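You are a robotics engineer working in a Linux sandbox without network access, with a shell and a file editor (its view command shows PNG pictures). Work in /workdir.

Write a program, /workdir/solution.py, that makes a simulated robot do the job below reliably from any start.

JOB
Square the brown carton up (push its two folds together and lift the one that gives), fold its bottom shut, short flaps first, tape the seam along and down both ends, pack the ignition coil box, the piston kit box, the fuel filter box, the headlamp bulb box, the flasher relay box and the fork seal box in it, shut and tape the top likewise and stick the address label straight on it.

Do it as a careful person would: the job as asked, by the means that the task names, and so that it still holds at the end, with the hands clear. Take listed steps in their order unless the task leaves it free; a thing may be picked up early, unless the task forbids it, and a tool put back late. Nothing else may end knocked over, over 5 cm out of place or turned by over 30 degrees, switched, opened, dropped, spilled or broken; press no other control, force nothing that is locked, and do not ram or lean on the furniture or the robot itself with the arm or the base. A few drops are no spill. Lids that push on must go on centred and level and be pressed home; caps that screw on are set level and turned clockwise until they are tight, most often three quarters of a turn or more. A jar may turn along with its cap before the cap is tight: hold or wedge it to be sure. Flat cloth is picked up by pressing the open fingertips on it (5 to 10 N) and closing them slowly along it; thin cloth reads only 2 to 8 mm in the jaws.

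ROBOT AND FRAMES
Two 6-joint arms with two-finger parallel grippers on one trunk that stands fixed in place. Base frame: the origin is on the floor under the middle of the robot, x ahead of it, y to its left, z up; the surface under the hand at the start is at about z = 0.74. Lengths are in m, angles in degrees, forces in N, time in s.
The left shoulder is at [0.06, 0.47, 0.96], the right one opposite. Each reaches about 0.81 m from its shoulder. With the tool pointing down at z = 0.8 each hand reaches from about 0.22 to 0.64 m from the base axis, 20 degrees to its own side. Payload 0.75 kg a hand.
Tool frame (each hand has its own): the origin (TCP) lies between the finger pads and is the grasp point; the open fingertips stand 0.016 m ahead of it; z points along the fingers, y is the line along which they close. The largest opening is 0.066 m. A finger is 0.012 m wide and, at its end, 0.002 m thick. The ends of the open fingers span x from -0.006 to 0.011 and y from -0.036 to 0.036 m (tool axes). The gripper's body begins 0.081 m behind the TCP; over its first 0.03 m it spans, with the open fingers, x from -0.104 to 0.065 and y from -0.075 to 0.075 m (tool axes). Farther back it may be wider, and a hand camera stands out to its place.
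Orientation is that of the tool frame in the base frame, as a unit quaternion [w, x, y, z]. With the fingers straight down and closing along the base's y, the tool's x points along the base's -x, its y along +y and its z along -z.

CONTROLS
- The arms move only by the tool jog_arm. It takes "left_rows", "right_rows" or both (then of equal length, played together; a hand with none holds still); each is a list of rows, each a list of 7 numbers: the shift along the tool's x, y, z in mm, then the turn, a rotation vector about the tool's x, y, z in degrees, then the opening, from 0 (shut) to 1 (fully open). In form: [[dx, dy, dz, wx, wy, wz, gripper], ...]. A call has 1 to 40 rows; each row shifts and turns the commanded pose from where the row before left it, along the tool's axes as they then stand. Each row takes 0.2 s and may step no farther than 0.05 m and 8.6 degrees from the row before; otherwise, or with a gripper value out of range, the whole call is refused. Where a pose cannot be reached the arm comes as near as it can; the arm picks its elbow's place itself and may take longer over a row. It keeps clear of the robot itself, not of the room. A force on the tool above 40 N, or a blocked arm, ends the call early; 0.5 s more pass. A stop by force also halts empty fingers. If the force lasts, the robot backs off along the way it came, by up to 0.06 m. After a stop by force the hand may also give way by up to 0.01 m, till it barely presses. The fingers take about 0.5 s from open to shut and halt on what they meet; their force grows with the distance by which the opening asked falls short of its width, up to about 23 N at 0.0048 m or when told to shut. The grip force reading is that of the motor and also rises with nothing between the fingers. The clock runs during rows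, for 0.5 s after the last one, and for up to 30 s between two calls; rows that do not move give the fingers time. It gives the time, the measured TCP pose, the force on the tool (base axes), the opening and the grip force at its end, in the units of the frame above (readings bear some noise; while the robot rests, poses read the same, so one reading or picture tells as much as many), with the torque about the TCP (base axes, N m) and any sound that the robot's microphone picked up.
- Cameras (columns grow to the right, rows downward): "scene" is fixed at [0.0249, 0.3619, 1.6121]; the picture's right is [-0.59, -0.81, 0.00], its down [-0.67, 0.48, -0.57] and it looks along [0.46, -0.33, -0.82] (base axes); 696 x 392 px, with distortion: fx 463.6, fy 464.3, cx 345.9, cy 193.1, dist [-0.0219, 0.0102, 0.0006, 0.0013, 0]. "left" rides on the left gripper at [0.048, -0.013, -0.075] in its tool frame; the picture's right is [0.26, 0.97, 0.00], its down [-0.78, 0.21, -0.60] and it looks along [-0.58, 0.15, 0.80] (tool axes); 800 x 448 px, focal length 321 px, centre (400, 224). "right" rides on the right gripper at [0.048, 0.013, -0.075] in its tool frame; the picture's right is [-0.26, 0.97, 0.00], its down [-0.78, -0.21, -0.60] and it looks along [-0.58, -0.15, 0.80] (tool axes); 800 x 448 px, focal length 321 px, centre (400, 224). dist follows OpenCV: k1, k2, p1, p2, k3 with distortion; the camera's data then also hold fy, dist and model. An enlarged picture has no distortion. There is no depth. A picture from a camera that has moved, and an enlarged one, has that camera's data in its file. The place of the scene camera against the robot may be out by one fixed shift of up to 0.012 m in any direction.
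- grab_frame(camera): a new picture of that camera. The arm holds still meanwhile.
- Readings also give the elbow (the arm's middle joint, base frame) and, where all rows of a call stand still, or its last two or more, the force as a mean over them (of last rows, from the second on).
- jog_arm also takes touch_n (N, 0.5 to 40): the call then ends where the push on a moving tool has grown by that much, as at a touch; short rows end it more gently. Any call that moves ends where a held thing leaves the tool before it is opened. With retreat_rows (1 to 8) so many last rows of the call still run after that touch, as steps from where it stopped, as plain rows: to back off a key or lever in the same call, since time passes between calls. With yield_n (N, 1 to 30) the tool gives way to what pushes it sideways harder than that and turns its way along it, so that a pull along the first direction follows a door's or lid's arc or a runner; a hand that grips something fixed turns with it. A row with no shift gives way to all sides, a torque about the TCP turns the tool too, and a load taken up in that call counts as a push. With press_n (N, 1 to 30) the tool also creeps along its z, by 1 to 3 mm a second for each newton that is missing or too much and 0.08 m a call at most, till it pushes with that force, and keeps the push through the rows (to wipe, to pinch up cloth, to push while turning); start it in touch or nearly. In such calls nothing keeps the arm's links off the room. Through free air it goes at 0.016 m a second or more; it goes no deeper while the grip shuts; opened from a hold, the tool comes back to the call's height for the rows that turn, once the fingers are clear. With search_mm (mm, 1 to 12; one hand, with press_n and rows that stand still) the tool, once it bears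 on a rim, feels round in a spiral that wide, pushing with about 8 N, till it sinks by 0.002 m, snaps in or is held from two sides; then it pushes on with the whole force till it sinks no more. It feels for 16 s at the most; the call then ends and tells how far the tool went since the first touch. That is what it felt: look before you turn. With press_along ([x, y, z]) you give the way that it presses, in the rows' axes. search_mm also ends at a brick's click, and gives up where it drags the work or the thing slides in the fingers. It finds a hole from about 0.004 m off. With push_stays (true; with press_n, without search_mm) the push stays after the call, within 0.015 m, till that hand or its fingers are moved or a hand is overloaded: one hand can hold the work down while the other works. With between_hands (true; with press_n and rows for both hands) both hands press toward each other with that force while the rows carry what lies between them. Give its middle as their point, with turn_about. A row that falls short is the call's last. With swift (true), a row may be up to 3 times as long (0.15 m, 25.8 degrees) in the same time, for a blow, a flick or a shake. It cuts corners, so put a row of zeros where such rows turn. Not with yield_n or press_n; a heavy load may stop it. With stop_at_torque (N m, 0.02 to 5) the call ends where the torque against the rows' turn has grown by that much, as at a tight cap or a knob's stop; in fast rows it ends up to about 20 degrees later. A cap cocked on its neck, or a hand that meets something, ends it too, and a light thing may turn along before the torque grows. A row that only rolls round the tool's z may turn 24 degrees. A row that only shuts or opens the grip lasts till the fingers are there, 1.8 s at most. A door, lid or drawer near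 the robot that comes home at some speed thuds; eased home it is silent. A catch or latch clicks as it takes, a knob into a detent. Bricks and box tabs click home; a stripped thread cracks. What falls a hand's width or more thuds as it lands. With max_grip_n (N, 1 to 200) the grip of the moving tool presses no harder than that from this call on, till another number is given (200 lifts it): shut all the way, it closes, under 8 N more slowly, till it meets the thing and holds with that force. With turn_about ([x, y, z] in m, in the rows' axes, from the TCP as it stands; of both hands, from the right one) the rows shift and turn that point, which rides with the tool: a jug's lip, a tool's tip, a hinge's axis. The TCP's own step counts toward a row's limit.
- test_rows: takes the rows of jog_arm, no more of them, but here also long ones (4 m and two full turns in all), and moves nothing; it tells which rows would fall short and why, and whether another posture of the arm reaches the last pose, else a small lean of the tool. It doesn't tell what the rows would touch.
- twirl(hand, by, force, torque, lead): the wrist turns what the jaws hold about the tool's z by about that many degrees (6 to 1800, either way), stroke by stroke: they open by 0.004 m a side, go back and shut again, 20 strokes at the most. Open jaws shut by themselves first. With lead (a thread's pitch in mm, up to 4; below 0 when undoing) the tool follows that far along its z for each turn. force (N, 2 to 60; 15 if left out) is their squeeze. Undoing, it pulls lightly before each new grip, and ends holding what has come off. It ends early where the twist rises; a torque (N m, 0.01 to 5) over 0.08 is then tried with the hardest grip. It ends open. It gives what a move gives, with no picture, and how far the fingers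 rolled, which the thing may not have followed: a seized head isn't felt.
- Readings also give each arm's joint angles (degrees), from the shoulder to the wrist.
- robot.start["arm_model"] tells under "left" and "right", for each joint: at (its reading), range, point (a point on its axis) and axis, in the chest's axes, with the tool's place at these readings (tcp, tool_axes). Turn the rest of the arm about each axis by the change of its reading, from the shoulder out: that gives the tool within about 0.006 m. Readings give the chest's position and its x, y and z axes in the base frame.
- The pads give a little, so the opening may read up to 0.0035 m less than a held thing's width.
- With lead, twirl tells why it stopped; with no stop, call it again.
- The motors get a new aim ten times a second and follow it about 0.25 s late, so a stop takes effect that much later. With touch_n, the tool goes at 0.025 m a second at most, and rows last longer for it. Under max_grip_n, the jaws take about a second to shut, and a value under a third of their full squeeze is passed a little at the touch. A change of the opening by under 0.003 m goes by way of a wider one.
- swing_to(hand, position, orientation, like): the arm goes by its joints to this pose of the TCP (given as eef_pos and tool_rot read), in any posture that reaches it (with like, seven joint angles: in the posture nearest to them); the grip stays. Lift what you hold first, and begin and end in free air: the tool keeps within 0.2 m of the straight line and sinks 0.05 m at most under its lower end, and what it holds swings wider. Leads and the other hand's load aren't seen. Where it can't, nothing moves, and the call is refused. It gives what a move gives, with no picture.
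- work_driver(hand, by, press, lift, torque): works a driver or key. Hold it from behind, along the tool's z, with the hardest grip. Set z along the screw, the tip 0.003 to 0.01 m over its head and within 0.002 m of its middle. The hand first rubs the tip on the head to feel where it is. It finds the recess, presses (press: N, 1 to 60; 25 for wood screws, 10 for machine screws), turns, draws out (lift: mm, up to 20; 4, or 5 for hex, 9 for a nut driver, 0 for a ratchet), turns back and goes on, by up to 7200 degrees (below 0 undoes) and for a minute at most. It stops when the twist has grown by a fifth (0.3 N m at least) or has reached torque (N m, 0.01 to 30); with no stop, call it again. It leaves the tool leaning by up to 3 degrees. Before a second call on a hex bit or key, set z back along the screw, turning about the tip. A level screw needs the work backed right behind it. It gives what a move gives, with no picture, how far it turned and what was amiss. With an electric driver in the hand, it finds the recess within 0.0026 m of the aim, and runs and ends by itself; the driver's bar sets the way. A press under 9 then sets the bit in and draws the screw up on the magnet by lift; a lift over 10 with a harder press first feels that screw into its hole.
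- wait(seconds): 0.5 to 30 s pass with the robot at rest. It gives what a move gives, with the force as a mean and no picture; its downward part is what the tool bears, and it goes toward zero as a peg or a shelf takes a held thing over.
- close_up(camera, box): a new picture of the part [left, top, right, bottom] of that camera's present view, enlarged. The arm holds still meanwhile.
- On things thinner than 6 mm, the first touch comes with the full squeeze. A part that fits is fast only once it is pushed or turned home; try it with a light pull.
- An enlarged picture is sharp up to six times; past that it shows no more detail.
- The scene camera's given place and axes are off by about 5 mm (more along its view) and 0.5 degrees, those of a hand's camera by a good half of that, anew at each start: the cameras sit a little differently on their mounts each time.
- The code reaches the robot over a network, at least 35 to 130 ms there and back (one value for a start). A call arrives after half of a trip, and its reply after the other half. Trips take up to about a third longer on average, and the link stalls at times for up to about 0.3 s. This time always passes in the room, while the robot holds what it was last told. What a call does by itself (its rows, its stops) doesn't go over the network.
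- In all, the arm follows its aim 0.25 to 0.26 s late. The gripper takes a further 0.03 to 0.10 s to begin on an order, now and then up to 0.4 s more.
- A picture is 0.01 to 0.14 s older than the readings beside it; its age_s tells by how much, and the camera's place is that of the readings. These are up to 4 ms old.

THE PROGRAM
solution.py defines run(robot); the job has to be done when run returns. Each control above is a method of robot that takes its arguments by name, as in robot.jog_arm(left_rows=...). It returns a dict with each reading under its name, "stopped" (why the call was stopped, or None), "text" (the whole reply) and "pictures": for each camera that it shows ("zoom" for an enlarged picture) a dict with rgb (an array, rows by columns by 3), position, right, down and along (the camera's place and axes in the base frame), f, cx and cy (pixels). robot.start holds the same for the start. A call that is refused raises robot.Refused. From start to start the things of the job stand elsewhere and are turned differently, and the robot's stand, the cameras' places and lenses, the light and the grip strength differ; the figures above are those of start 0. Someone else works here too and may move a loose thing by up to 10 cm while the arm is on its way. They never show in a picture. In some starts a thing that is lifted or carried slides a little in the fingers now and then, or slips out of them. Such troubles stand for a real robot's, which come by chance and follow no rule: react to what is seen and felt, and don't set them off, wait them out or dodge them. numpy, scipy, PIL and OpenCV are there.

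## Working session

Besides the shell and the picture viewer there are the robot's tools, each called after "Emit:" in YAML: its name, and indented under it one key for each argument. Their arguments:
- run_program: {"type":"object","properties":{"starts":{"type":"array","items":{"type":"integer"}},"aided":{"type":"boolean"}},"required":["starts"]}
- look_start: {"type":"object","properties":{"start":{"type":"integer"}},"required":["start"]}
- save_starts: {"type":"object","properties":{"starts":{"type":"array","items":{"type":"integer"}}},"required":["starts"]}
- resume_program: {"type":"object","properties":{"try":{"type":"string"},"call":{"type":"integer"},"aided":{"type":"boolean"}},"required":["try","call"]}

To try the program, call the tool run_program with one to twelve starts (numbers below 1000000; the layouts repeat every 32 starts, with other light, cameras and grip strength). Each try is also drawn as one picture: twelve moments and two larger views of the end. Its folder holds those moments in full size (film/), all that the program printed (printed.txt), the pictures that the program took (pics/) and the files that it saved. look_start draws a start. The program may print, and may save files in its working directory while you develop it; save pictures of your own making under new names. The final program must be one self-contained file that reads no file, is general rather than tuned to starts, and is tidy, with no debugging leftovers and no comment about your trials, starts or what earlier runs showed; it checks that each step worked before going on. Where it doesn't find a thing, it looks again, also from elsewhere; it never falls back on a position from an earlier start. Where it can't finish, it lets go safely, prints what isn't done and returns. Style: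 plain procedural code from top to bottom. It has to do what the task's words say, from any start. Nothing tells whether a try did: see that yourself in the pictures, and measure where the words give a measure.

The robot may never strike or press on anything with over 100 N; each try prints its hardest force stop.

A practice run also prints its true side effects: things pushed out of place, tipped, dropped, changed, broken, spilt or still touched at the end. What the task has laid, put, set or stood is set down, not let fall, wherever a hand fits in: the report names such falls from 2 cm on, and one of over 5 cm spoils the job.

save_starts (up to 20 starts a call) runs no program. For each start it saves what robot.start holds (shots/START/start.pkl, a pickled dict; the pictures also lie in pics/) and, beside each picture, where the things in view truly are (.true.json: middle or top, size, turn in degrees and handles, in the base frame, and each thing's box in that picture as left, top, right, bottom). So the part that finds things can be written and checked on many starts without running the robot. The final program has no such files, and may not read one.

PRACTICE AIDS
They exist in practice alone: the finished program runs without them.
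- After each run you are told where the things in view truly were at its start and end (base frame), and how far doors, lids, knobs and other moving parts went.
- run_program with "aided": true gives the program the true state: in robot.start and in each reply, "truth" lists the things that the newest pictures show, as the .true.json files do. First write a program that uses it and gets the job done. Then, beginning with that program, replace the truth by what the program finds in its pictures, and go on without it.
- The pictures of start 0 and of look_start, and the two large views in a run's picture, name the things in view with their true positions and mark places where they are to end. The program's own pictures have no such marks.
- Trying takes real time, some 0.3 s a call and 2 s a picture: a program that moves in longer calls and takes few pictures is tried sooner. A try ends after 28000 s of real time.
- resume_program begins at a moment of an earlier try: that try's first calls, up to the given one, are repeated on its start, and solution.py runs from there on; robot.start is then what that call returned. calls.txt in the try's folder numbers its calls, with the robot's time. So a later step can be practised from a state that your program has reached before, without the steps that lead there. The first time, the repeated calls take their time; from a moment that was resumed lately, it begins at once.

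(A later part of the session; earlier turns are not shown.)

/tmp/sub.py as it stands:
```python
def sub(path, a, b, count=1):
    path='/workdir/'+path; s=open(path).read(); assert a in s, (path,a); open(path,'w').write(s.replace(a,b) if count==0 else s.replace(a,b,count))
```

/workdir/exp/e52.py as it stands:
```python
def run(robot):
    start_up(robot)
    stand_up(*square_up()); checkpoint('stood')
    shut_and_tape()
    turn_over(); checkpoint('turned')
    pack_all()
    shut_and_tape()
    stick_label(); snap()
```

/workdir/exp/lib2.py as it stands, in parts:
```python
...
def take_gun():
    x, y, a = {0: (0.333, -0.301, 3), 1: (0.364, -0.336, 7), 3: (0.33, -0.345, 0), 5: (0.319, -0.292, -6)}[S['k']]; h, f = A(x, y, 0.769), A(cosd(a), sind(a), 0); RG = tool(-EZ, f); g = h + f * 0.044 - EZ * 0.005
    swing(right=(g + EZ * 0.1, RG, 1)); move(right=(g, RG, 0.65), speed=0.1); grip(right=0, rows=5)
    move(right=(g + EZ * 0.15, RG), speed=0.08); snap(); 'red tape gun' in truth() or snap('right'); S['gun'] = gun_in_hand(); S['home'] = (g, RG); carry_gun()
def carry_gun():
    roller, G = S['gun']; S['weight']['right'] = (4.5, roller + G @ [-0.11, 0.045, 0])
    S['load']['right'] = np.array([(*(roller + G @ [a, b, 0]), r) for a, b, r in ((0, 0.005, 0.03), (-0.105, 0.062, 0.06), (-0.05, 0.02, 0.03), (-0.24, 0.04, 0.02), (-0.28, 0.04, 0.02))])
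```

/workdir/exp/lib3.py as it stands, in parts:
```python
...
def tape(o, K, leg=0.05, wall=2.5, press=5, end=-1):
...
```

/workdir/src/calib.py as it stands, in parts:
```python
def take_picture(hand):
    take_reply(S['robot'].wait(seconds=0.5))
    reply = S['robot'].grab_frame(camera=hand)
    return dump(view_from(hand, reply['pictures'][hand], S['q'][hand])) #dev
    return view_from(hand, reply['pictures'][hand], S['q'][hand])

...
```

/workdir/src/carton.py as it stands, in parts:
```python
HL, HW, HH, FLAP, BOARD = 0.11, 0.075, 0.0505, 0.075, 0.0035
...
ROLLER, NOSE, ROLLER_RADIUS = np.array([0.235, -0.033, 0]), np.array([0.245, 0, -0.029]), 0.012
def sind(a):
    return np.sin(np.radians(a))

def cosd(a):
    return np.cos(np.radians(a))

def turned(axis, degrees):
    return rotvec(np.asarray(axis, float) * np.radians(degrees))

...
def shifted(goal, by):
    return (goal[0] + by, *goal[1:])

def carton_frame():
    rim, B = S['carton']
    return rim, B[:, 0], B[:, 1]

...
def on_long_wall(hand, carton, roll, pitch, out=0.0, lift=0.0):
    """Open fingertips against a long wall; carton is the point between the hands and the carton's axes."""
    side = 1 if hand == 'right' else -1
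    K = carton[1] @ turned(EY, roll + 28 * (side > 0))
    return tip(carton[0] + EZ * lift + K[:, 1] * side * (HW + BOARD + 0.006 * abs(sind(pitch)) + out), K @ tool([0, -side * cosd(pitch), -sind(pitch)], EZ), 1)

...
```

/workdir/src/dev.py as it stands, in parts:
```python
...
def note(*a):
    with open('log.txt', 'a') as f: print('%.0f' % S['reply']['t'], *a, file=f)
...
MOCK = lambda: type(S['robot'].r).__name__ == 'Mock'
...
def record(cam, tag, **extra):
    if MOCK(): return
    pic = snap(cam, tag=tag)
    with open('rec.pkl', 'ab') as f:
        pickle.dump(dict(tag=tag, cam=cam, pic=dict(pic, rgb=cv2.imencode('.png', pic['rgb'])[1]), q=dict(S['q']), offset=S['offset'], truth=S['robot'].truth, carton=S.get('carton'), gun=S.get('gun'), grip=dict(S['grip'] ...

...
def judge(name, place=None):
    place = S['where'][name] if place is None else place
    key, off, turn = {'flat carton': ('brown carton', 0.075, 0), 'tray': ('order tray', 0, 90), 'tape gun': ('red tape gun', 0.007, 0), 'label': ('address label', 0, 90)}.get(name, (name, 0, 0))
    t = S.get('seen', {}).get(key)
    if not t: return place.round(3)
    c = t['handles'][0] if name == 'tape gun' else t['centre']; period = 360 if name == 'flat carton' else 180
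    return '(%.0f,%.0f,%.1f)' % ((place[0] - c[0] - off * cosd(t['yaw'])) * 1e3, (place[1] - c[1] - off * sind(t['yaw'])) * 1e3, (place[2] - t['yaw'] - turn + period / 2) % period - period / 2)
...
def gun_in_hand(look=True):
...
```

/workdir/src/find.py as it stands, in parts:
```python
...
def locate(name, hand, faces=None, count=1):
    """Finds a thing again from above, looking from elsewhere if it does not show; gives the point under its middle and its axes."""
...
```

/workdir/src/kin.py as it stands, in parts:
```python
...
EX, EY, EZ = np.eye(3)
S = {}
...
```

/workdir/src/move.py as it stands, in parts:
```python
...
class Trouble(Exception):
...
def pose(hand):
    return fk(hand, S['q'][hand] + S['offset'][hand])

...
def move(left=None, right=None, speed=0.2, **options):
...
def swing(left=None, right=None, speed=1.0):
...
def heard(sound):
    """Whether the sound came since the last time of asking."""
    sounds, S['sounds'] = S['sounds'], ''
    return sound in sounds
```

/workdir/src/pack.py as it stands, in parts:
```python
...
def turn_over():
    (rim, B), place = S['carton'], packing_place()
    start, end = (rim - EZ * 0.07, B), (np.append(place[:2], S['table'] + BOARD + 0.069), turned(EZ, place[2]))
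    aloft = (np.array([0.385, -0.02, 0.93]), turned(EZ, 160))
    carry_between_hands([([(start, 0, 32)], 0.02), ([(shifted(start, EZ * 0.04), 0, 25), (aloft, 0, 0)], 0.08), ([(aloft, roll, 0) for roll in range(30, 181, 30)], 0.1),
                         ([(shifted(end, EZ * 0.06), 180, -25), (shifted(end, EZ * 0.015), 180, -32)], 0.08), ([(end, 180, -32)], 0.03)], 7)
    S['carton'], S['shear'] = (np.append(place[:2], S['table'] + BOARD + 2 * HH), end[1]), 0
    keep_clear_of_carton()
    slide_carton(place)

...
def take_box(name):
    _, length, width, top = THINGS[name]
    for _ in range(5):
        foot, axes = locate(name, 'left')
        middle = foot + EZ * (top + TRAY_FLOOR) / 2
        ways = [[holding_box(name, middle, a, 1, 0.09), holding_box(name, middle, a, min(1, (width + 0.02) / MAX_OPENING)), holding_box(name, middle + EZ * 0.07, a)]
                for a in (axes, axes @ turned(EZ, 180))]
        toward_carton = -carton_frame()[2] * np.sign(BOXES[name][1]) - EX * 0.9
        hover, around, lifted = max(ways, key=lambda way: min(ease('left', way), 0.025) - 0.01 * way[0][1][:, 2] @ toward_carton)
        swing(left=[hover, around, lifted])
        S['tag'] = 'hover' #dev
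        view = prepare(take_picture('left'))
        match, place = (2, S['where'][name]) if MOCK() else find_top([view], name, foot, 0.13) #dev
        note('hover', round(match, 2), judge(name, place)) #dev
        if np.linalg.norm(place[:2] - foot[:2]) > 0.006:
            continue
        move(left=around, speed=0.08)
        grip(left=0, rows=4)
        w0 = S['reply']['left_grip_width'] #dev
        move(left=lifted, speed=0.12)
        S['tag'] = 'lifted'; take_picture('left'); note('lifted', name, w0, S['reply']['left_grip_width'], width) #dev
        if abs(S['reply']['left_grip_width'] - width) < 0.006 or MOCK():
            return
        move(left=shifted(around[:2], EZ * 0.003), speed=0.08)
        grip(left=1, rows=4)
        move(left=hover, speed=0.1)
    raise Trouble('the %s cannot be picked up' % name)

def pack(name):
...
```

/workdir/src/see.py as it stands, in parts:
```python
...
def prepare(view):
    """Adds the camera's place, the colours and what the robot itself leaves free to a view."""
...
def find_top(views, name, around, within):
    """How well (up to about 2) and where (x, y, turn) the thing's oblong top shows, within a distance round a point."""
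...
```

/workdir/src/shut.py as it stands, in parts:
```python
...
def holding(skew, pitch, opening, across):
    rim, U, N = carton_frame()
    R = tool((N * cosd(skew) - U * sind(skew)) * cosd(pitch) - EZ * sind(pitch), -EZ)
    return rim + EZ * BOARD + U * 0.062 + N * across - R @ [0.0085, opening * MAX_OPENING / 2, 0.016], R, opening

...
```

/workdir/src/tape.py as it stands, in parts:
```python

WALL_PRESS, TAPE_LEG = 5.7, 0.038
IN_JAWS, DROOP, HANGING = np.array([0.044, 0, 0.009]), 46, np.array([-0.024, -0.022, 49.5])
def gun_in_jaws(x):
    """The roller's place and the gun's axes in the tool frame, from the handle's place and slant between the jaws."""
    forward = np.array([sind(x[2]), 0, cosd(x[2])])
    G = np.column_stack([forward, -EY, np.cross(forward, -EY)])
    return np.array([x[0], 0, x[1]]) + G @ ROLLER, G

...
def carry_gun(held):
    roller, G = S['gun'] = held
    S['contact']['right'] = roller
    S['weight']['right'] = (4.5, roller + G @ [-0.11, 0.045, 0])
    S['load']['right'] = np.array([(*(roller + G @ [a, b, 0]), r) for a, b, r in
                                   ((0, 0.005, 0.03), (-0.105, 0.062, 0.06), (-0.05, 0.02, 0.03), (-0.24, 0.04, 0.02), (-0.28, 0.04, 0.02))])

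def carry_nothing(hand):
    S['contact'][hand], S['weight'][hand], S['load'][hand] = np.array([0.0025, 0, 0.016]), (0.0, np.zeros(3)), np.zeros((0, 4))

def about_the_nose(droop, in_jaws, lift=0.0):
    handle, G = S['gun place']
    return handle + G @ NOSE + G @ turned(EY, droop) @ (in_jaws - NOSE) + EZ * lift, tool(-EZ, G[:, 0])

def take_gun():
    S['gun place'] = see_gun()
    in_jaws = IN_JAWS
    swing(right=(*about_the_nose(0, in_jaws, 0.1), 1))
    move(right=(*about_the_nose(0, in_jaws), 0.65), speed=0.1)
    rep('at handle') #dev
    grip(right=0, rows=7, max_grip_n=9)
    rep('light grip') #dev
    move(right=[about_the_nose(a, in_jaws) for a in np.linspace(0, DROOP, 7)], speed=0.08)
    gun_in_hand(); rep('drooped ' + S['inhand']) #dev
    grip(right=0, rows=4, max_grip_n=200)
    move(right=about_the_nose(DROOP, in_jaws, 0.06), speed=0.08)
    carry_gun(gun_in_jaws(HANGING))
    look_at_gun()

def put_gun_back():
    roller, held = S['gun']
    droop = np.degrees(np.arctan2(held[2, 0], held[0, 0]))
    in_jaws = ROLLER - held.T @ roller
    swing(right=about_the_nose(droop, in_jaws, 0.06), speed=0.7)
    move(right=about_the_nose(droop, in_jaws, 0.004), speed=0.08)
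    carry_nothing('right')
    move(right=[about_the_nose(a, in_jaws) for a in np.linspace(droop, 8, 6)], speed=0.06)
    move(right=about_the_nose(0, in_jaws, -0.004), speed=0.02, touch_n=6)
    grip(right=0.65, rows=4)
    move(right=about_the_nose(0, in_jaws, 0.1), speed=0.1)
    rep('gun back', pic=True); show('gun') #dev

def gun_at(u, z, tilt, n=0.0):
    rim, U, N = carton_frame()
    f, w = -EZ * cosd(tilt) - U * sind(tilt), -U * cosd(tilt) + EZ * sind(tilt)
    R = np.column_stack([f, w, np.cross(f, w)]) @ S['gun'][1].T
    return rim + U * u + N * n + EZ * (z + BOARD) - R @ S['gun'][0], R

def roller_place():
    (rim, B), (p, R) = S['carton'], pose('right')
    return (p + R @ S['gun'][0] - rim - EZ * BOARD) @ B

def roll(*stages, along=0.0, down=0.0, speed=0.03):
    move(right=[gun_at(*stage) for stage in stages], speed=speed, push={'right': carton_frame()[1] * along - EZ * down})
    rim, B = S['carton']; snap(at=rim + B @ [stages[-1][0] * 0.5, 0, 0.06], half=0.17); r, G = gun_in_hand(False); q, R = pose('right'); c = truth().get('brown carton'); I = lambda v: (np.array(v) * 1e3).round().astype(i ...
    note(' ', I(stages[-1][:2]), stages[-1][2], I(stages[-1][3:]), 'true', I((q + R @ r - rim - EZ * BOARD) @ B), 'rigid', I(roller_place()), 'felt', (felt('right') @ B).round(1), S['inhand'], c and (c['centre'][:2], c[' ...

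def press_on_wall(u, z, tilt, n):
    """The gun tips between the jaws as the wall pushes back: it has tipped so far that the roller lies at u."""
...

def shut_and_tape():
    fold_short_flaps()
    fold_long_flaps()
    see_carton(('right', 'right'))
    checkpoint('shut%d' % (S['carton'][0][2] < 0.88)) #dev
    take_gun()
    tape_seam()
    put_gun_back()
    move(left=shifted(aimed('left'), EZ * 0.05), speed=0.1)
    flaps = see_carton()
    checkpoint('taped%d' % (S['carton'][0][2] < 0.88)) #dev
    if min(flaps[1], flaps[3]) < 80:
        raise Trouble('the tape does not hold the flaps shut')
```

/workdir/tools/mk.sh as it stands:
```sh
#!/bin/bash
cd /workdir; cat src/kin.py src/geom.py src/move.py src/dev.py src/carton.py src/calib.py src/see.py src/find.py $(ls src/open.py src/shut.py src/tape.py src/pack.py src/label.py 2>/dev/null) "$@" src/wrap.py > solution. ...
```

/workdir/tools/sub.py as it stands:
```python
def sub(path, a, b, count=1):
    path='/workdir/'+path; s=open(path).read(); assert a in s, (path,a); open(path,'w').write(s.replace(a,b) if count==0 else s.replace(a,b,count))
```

```bash
cd /workdir && sed -n '/shut0/,/taped0/p' runs/078_start1/log.txt | cut -c1-170 | sed 's/  */ /g; s/rigid/rg/'
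```

```text
427 CHECKPOINT shut0 call 235
431 locate tape gun 1.75 0.98 (-2,-2,-0.2)
439 at handle l e[-1 -1 0] F[2 -3 -21] w40 r e[0 0 -2] F[-3 -2 9] w43 ([0.437, 0.004, 0.866], 148.0, 90) rb90 rw87 bb90 fb90 lb90
442 light grip l e[-1 -1 0] F[2 -3 -21] w40 r e[-1 -1 -4] F[-2 -1 10] w22 ([0.437, 0.004, 0.866], 148.0, 90) rb90 rw87 bb90 fb90 lb90
445 drooped hh[-24 -4 -23] incl 49 pry -1 l e[-1 -1 -1] F[2 -4 -21] w40 r e[-2 -1 -5] F[-3 -1 9] w22 ([0.437, 0.004, 0.866], 148.0, 90) rb90 rw87 bb90 fb90 lb90
448 hh[-23 -4 -23] incl 49 pry -0
457 hh[-27 1 -20] incl 49 pry -1
460 [-144 40] -10 [] true [-136 -8 41] rg [-140 -1 39] felt [0.3 2.2 0.5] hh[-27 0 -19] incl 49 pry -1 ([0.437, 0.004], 148.0)
463 [-146 -30] -25 [0] true [-140 -7 -30] rg [-144 -2 -32] felt [1.1 3.4 0.6] hh[-26 0 -18] incl 50 pry -1 ([0.437, 0.004], 148.0)
464 [-130 -29] -25 [0] true [-124 -9 -31] rg [-127 -3 -32] felt [0.7 3.1 0.6] hh[-27 1 -19] incl 49 pry -0 ([0.437, 0.004], 148.0)
465 [-126 -28] -25 [0] true [-124 -8 -32] rg [-118 -3 -28] felt [6.2 3.1 0.2] hh[-26 3 -19] incl 49 pry 2 ([0.437, 0.004], 148.0)
467 [-126 -38] -22 [0] true [-124 -9 -40] rg [-119 -3 -36] felt [ 6.2 2. -0.8] hh[-26 5 -18] incl 49 pry 5 ([0.437, 0.004], 148.0)
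469 [-126 0] -22 [0] true [-125 -9 -4] rg [-117 -2 2] felt [6.1 3.8 1.6] hh[-26 5 -19] incl 49 pry 6 ([0.437, 0.004], 148.0)
470 [-126 0] -22 [0] true [-120 -8 5] rg [-123 -2 4] felt [ 0.9 2. -0.8] hh[-26 3 -18] incl 49 pry 2 ([0.437, 0.005], 148.0)
472 [-146 -30] -25 [-12] true [-140 -22 -28] rg [-145 -14 -30] felt [ 0.7 1.8 -0.3] hh[-26 2 -18] incl 49 pry 1 ([0.437, 0.005], 148.0)
473 [-130 -29] -25 [-12] true [-125 -21 -32] rg [-129 -15 -33] felt [0.3 1.6 0.3] hh[-25 3 -18] incl 49 pry 2 ([0.437, 0.005], 148.0)
474 [-126 -28] -25 [-12] true [-124 -19 -32] rg [-122 -14 -28] felt [6.9 3.8 0.8] hh[-25 4 -17] incl 50 pry 4 ([0.437, 0.005], 148.0)
475 [-126 -38] -22 [-12] true [-124 -20 -43] rg [-120 -14 -37] felt [ 6.9 3.4 -0.4] hh[-25 5 -17] incl 49 pry 6 ([0.437, 0.005], 148.0)
478 [-126 0] -22 [-12] true [-124 -21 -3] rg [-120 -13 2] felt [6.5 3.1 1. ] hh[-25 5 -18] incl 49 pry 6 ([0.437, 0.005], 148.0)
478 [-126 0] -22 [-12] true [-124 -17 -1] rg [-126 -13 0] felt [0.7 1.6 0.3] hh[-25 3 -17] incl 50 pry 4 ([0.437, 0.005], 148.0)
480 [-146 -30] -25 [12] true [-135 2 -27] rg [-144 8 -30] felt [ 0.8 2.5 -0.2] hh[-24 2 -17] incl 49 pry 1 ([0.437, 0.005], 148.0)
481 [-130 -29] -25 [12] true [-123 4 -30] rg [-132 10 -33] felt [1. 1.8 0.1] hh[-25 2 -17] incl 49 pry 2 ([0.437, 0.005], 148.0)
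481 SOUND heard: rip
483 [-126 -28] -25 [12] true [-123 6 -34] rg [-121 11 -28] felt [6.5 2.8 0.7] hh[-24 5 -16] incl 49 pry 5 ([0.437, 0.005], 148.0)
483 SOUND heard: rip
484 [-126 -38] -22 [12] true [-122 5 -40] rg [-125 11 -38] felt [ 7.2 1.7 -1.2] hh[-24 5 -17] incl 49 pry 5 ([0.437, 0.005], 148.0)
484 SOUND heard: rip
486 [-126 0] -22 [12] true [-123 6 -5] rg [-124 11 -2] felt [7. 3.6 1.7] hh[-24 6 -17] incl 49 pry 6 ([0.437, 0.005], 148.0)
487 [-126 0] -22 [12] true [-123 6 -4] rg [-125 11 -1] felt [0.9 2.2 0.4] hh[-24 6 -16] incl 49 pry 6 ([0.437, 0.005], 148.0)
487 SOUND heard: rip
492 [-102 20] 0 [0] true [-83 -5 15] rg [-100 -1 15] felt [0.1 2.7 2. ] hh[-23 2 -17] incl 50 pry 1 ([0.437, 0.005], 148.0)
492 hh[-23 3 -17] incl 49 pry 1
493 [-102 16] 0 [] true [-81 -7 12] rg [-99 -2 13] felt [0.1 2.8 2. ] hh[-23 2 -17] incl 49 pry 1 ([0.437, 0.005], 148.0)
495 [-102 12] 0 [] true [-78 -6 12] rg [-99 0 12] felt [ 0.3 2.4 -6.5] hh[-23 1 -17] incl 49 pry -0 ([0.437, 0.005], 148.0)
495 hh[-23 1 -17] incl 49 pry -0
497 [-55 12] 0 [0] true [-31 -6 11] rg [-52 -1 12] felt [ 1. 3.6 -5.3] hh[-22 1 -17] incl 49 pry -0 ([0.437, 0.005], 148.0)
500 [-107 19] 0 [-12] true [-84 -19 17] rg [-105 -14 17] felt [0.6 3.7 1.4] hh[-23 1 -17] incl 49 pry -0 ([0.437, 0.005], 148.0)
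502 [-107 12] 0 [-12] true [-85 -18 12] rg [-107 -13 11] felt [ 0.6 1.6 -10.4] hh[-23 0 -17] incl 49 pry -1 ([0.437, 0.005], 148.0)
505 [-55 12] 0 [-12] true [-27 -15 12] rg [-51 -11 11] felt [ 0.7 1.2 -6.5] hh[-23 1 -18] incl 49 pry -1 ([0.437, 0.005], 148.0)
508 [-107 19] 0 [12] true [-81 8 18] rg [-105 11 17] felt [0.7 3.1 0.5] hh[-23 1 -17] incl 50 pry -1 ([0.437, 0.005], 148.0)
508 SOUND heard: rip
510 [-107 12] 0 [12] true [-82 7 12] rg [-107 11 10] felt [ 0.4 1.3 -9.9] hh[-23 1 -17] incl 49 pry -2 ([0.437, 0.005], 148.0)
510 SOUND heard: rip, rip
512 [-55 12] 0 [12] true [-25 10 12] rg [-51 13 10] felt [ 0.4 1.3 -5.1] hh[-23 0 -17] incl 49 pry -2 ([0.437, 0.005], 148.0)
512 hh[-23 0 -17] incl 49 pry -2
512 SOUND heard: rip, rip
515 [-5 12] 3 [0] true [25 -1 12] rg [ 0 2 11] felt [ 0.5 1.6 -6.3] hh[-23 0 -17] incl 49 pry -2 ([0.437, 0.005], 148.0)
515 hh[-23 0 -17] incl 49 pry -2
520 SOUND heard: rip, rip, rip
523 [50 12] 12 [0] true [83 -1 12] rg [59 1 14] felt [-0.1 0.2 -8.7] hh[-23 -1 -19] incl 50 pry -2 ([0.436, 0.009], 148.0)
523 SOUND heard: rip
527 [104 12] 25 [0] true [140 9 -9] rg [121 8 -2] felt [-0.4 0.5 -1.1] hh[-23 -1 -18] incl 50 pry -1 ([0.436, 0.009], 148.0)
529 [104 19] 25 [] true [126 2 5] rg [108 0 13] felt [-0.4 1.2 1.2] hh[-22 0 -18] incl 50 pry -0 ([0.436, 0.009], 148.0)
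532 [130 17] 50 [] true [141 1 5] rg [129 0 18] felt [-0.9 1.2 -0.9] hh[-23 -2 -18] incl 50 pry -0 ([0.436, 0.009], 148.0)
534 [130 -6] 60 [0] true [140 1 -20] rg [129 0 -4] felt [-0.4 1.4 -0. ] hh[-23 -1 -18] incl 51 pry -0 ([0.436, 0.009], 148.0)
534 SOUND heard: rip
536 [126 -7] 60 [0] true [131 0 -28] rg [113 -1 -3] felt [-4.6 3. 0.6] hh[-23 -3 -17] incl 51 pry -4 ([0.436, 0.009], 148.0)
538 [126 -14] 53 [0] true [133 2 -29] rg [116 -2 -10] felt [-5.3 3.6 0.4] hh[-23 -5 -17] incl 51 pry -8 ([0.436, 0.009], 148.0)
538 SOUND heard: rip
539 [126 -38] 53 [0] true [131 6 -51] rg [115 -2 -32] felt [-4.9 2.3 0.1] hh[-23 -5 -16] incl 52 pry -8 ([0.436, 0.009], 148.0)
539 SOUND heard: snap
541 [126 -38] 46 [0] true [132 6 -53] rg [114 -1 -37] felt [-3.5 2.9 0.8] hh[-23 -5 -16] incl 52 pry -8 ([0.436, 0.008], 148.0)
542 [140 -38] 46 [0] true [158 7 -53] rg [140 0 -37] felt [-0.7 0.9 -1.2] hh[-23 -6 -16] incl 52 pry -8 ([0.436, 0.008], 148.0)
547 SLOW route right 52 0.1
566 stopped stopped in row 8 (right hand): the force on the tool changed by as much as was asked; the commanded pose now lies on the row's line, as far along as t
570 gun back l e[1 0 0] F[-2 3 -11] w0 r e[-1 1 0] F[-2 -1 2] w43 ([0.436, 0.009, 0.866], 148.0, 90) rb90 fb90 rw87 bb90 lb90
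570 red tape gun {'centre': [0.454, -0.308, 0.769], 'yaw': 6.0, 'tilt': 0, 'foot_top_z': [0.74, 0.798], 'handles': [[0.363, -0.335, 0.769]]}
585 carton 0.96 [ 0.394 -0.057 147.75 0.42 89.34 97.8 90.42 86.64 ] off (1,-2,-0.2) shear 2 rb90 bb90 fb90 lb90
585 CHECKPOINT taped0 call 366
```

```bash
cd /workdir && cat > /tmp/e.py <<'EOF'
exec(open('/workdir/tools/sub.py').read())
sub('src/carton.py', "roll + 28 * (side > 0)", "roll + 16 * (side > 0)")
sub('src/pack.py', "(aloft, 0, 0)], 0.08)", "(aloft, 14, 0)], 0.08)")
sub('src/pack.py', """    for _ in range(5):
        foot, axes = locate(name, 'left')""", """    for attempt in range(5):
        foot, axes = locate(name, 'left')""")
sub('src/pack.py', """        view = prepare(take_picture('left'))
        match, place = (2, S['where'][name]) if MOCK() else find_top([view], name, foot, 0.13) #dev
        note('hover', round(match, 2), judge(name, place)) #dev
        if np.linalg.norm(place[:2] - foot[:2]) > 0.006:
            continue
""", """        match, place = find_top([prepare(take_picture('left'))], name, foot, 0.13)
        if MOCK(): match, place = 2, foot #dev
        note('hover', round(match, 2), judge(name, place)) #dev
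        if attempt < 2 and np.linalg.norm(place[:2] - foot[:2]) > 0.006:
            continue
""")
sub('src/pack.py', """        if abs(S['reply']['left_grip_width'] - width) < 0.006 or MOCK():
            return
""", """        if MOCK(): return #dev
        if abs(S['reply']['left_grip_width'] - width) < 0.006:
            return
""")
s=open('/workdir/src/tape.py').read()
a=s.index('WALL_PRESS'); b=s.index('def carry_nothing')
s=s[:a]+'''WALL_PRESS, TAPE_LEG, TAPE_SIDE = 5.7, 0.038, 0.014
IN_JAWS, DROOP = np.array([0.044, 0, 0.009]), 46
HANDLE_HELD, HANDLE_SLANT = np.array([-0.024, 0, -0.022]), 49.5

def carry_gun(pry=0.0):
    """Notes the roller's place and the gun's axes in the tool frame: the gun hangs slanted in the jaws, tipped sideways by pry."""
    forward = np.array([sind(HANDLE_SLANT), 0, cosd(HANDLE_SLANT)])
    level = np.column_stack([forward, -EY, np.cross(forward, -EY)])
    pivot, G = HANDLE_HELD + forward * 0.035, level @ turned(EZ, pry)
    roller = pivot + G @ (ROLLER - EX * 0.035)
    S['gun'], S['pry'], S['contact']['right'] = (roller, G), pry, roller
    S['weight']['right'] = (4.5, roller + G @ [-0.11, 0.045, 0])
    S['load']['right'] = np.array([(*(roller + G @ [a, b, 0]), r) for a, b, r in
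                                   ((0, 0.005, 0.03), (-0.105, 0.062, 0.06), (-0.05, 0.02, 0.03), (-0.24, 0.04, 0.02), (-0.28, 0.04, 0.02))])

def look_at_gun(): record('right', 'gun'); gun_in_hand(); note(S['inhand']) #dev

'''+s[b:]
s=s.replace("""    carry_gun(gun_in_jaws(HANGING))
    look_at_gun()
""","""    carry_gun()
    look_at_gun() #dev
""")
s=s.replace("N * n + EZ * (z + BOARD)","N * (n + TAPE_SIDE) + EZ * (z + BOARD)")
a=s.index("    roller, G = S['gun']\n    arm ="); b=s.index('def shut_and_tape')
s=s[:a]+'''    roller, G = S['gun']
    rate = pose('right')[1] @ G @ [0.033, 0.2, 0] @ carton_frame()[1]
    carry_gun(np.clip(S['pry'] + np.degrees((u - roller_place()[0]) / rate), -11, 11))

def tape_far_end():
    end, r = HL + BOARD, ROLLER_RADIUS
    x = end + r
    for n in (0, 0.01, -0.01, 0):
        roll((-x - 0.018, 0.01, -20, n), (-x - 0.016, -0.03, -25, n), speed=0.08)
        roll((-x - 0.006, -0.029, -25, n))
        heard('rip')
        press_on_wall(-x, -0.028, -25, n)
        roll((-x, -TAPE_LEG, -22, n), along=WALL_PRESS, speed=0.015)
        roll((-x, 0.0, -22, n), along=WALL_PRESS)
        roll((-x, 0.0, -22, n), speed=0.003)
        carry_gun(1)
        if MOCK(): S['sounds'] = 'rip' #dev
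        if heard('rip'):
            roll((-x - 0.005, r + 0.008, -18, n), (-end + 0.012, r + 0.008, 0, 0))
            return
    raise Trouble('the tape does not take on the end wall')

def tape_along(start, stop, tilts):
    r = ROLLER_RADIUS
    for n in (0, 0.01, -0.01, 0.018, -0.018):
        if n:
            roll((stop, r + 0.007, tilts[1]), (start - 0.005, r + 0.007, tilts[0], n))
            roll((start - 0.005, r, tilts[0], n), down=8, speed=0.006)
        heard('rip')
        roll((stop, r, tilts[1], n), along=1, down=7)
        if MOCK(): S['sounds'] = 'rip' #dev
        if heard('rip'):
            return
    raise Trouble('the tape does not take on the seam')

def tape_seam():
    end, r = HL + BOARD, ROLLER_RADIUS
    swing(right=[gun_at(-0.1, 0.04, 0), gun_at(-end - 0.035, -0.04, -25), gun_at(0, 0, 0), gun_at(end, 0, 55)], speed=0.7)
    look_at_gun() #dev
    roll((-end - 0.03, 0.04, -10))
    tape_far_end()
    roll((-end + 0.012, r + 0.004, 0))
    roll((-end + 0.012, r, 0), down=7, speed=0.004)
    carry_gun(-1)
    tape_along(-end + 0.012, -0.055, (0, 0))
    tape_along(-0.055, -0.005, (0, 3))
    across, aside = holding(70, 50, 0.6, -0.02), holding(10, 32, 0, -0.05)
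    move(left=[shifted(across, EZ * 0.02), shifted(aside, EZ * 0.02), shifted(aside, EZ * 0.004)], speed=0.1)
    move(left=aside, speed=0.04, push={'left': -EZ * 15})
    tape_along(-0.005, 0.05, (3, 12))
    tape_along(0.05, end - 0.014, (12, 25))
    tape_near_end()

def tape_near_end():
    end, r = HL + BOARD, ROLLER_RADIUS
    x = end + r
    roll((end - 0.014, r + 0.007, 25), speed=0.008)
    roll((x + 0.004, r + 0.005, 50), speed=0.06)
    for n in (0, 0.01, -0.01, 0):
        roll((x + 0.005, -0.006, 60 if n == 0 else 53, n))
        heard('rip')
        press_on_wall(x, -0.007, 60 if n == 0 else 53, n)
        roll((x, -0.014, 53, n), along=-WALL_PRESS, speed=0.015)
        roll((x, -TAPE_LEG, 53, n), along=-WALL_PRESS)
        if MOCK(): S['sounds'] = 'rip' #dev
        if heard('rip'):
            break
        roll((x + 0.01, -TAPE_LEG, 53, n), speed=0.008)
    else:
        raise Trouble('the tape does not take on the end wall')
    for tilt in (46, 40, 34, 28):
        roll((x, -TAPE_LEG, tilt, n), along=-WALL_PRESS * 0.8)
        if heard('snap'):
            break
    roll((x + 0.015, -TAPE_LEG, tilt, n))
    move(right=[gun_at(x + 0.02, -0.02, min(tilt, 35)), gun_at(x + 0.015, 0.04, 25, 0.046), gun_at(0.08, 0.05, 15, 0.126)], speed=0.08)

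'''+s[b:]
open('/workdir/src/tape.py','w').write(s)
EOF
python3 /tmp/e.py; tools/mk.sh exp/e52.py; tools/m.sh 0 3 12 17 | grep -v 'q5\|test line\|body.: 0'; grep ease /tmp/mock/log.txt | tail -6
```

```text
WARN call 51 {'left table': -1} | fold_past_square move(left=pinning(flat, -0.115, -0.011, 0), speed=0.03)
WARN call 52 {'left table': -1} | fold_past_square move(right=[fold_at(flat, a) for a in np.linspace(90, 139, 10)], speed
WARN call 82 {'right right': -3} | fold_short_flap move(**{hand: pad(-20), other: around}, speed=0.08)
WARN call 83 {'right right': -3} | fold_short_flap move(**{other: [holding] * 4})
WARN call 204 {'left left': -5} | pack move(left=way_in[-1], speed=0.04)
WARN call 205 {'left left': -5} | pack grip(left=loose, rows=4)
WARN call 217 {'left right': -7} | pack move(left=way_in[-1], speed=0.04)
WARN call 218 {'left right': -7} | pack grip(left=loose, rows=4)
WARN call 242 {'left left': 0, 'left right': -6} | pack move(left=way_in[-1], speed=0.04)
WARN call 243 {'left left': 0, 'left right': -6} | pack grip(left=loose, rows=4)
WARN call 290 {'left body': -5, 'right right': -3} | fold_short_flap move(**{hand: [pad(angle - 12, shift), pad(angle, shift)], other: hold
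WARN call 359 {'left jump': -2} | tape_seam move(left=[shifted(across, EZ * 0.02), shifted(aside, EZ * 0.02), shif
mock ok, t=1119
WARN call 60 {'left table': 0} | fold_past_square move(left=pinning(flat, -0.115, -0.011, 0), speed=0.03)
WARN call 61 {'left table': 0} | fold_past_square move(right=[fold_at(flat, a) for a in np.linspace(90, 139, 10)], speed
WARN call 67 {'left body': -1} | hold_again swing(left=[pinning(flat, -0.155, 0.05), pinning(flat, -0.115, 0, 0)],
WARN call 68 {'left body': -1} | hold_again swing(left=[pinning(flat, -0.155, 0.05), pinning(flat, -0.115, 0, 0)],
WARN call 69 {'left table': -1, 'left body': -3} | hold_again move(left=[pinning(flat, -0.14, 0.012, 0), pinning(flat, -0.112, 0.008
WARN call 90 {'right right': -3} | fold_short_flap move(**{hand: pad(-20), other: around}, speed=0.08)
WARN call 91 {'right right': -3} | fold_short_flap move(**{other: [holding] * 4})
WARN call 212 {'left left': -5} | pack move(left=way_in[-1], speed=0.04)
WARN call 213 {'left left': -5} | pack grip(left=loose, rows=4)
WARN call 225 {'left right': -7} | pack move(left=way_in[-1], speed=0.04)
WARN call 226 {'left right': -7} | pack grip(left=loose, rows=4)
WARN call 249 {'left left': 0, 'left right': -6} | pack move(left=way_in[-1], speed=0.04)
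WARN call 250 {'left left': 0, 'left right': -6} | pack grip(left=loose, rows=4)
WARN call 297 {'left body': -5, 'right right': -3} | fold_short_flap move(**{hand: [pad(angle - 12, shift), pad(angle, shift)], other: hold
WARN call 366 {'left jump': -2} | tape_seam move(left=[shifted(across, EZ * 0.02), shifted(aside, EZ * 0.02), shif
mock ok, t=1132
WARN call 69 {'left body': -3} | hold_again move(left=[pinning(flat, -0.14, 0.012, 0), pinning(flat, -0.112, 0.008
WARN call 91 {'right right': -3} | fold_short_flap move(**{hand: pad(-20), other: around}, speed=0.08)
WARN call 92 {'right right': -3} | fold_short_flap move(**{other: [holding] * 4})
WARN call 213 {'left left': -5} | pack move(left=way_in[-1], speed=0.04)
WARN call 214 {'left left': -5} | pack grip(left=loose, rows=4)
WARN call 225 {'left right': -7} | pack move(left=way_in[-1], speed=0.04)
WARN call 226 {'left right': -7} | pack grip(left=loose, rows=4)
WARN call 249 {'left left': -1, 'left right': -5} | pack move(left=way_in[-1], speed=0.04)
WARN call 250 {'left left': -1, 'left right': -5} | pack grip(left=loose, rows=4)
WARN call 298 {'left body': -5, 'right right': -3} | fold_short_flap move(**{hand: [pad(angle - 12, shift), pad(angle, shift)], other: hold
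WARN call 367 {'left jump': -2} | tape_seam move(left=[shifted(across, EZ * 0.02), shifted(aside, EZ * 0.02), shif
mock ok, t=1158
WARN call 60 {'left table': -1} | fold_past_square move(left=pinning(flat, -0.115, -0.011, 0), speed=0.03)
WARN call 61 {'left table': -1} | fold_past_square move(right=[fold_at(flat, a) for a in np.linspace(90, 139, 10)], speed
WARN call 67 {'left body': -1} | hold_again swing(left=[pinning(flat, -0.155, 0.05), pinning(flat, -0.115, 0, 0)],
WARN call 68 {'left body': -1} | hold_again swing(left=[pinning(flat, -0.155, 0.05), pinning(flat, -0.115, 0, 0)],
WARN call 69 {'left table': -1, 'left body': -3} | hold_again move(left=[pinning(flat, -0.14, 0.012, 0), pinning(flat, -0.112, 0.008
WARN call 90 {'right right': -3} | fold_short_flap move(**{hand: pad(-20), other: around}, speed=0.08)
WARN call 91 {'right right': -3} | fold_short_flap move(**{other: [holding] * 4})
WARN call 212 {'left left': -5} | pack move(left=way_in[-1], speed=0.04)
WARN call 213 {'left left': -5} | pack grip(left=loose, rows=4)
WARN call 224 {'left right': -7} | pack move(left=way_in[-1], speed=0.04)
WARN call 225 {'left right': -7} | pack grip(left=loose, rows=4)
WARN call 248 {'left left': 0, 'left right': -6} | pack move(left=way_in[-1], speed=0.04)
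WARN call 249 {'left left': 0, 'left right': -6} | pack grip(left=loose, rows=4)
WARN call 297 {'left body': -5, 'right right': -3} | fold_short_flap move(**{hand: [pad(angle - 12, shift), pad(angle, shift)], other: hold
WARN call 366 {'left jump': -2} | tape_seam move(left=[shifted(across, EZ * 0.02), shifted(aside, EZ * 0.02), shif
mock ok, t=1151
662 ease flasher relay box [93, 68, 39, 30, 32]
699 ease headlamp bulb box [125, 92, 56, 47, 48]
739 ease ignition coil box [125, 92, 57, 54, 57]
786 ease fork seal box [125, 93, 59, 55, 56]
864 released l e[0 -3 17] F[2 -5 -16] w20 r e[2 2 24] F[2 1 -24] w46 ([0.46, 0.05, 0.742], -90.0, 0) 
893 released l e[1 -3 14] F[4 -7 -15] w66 r e[6 4 27] F[5 5 -23] w20 ([0.46, 0.05, 0.742], -90.0, 0) 
```

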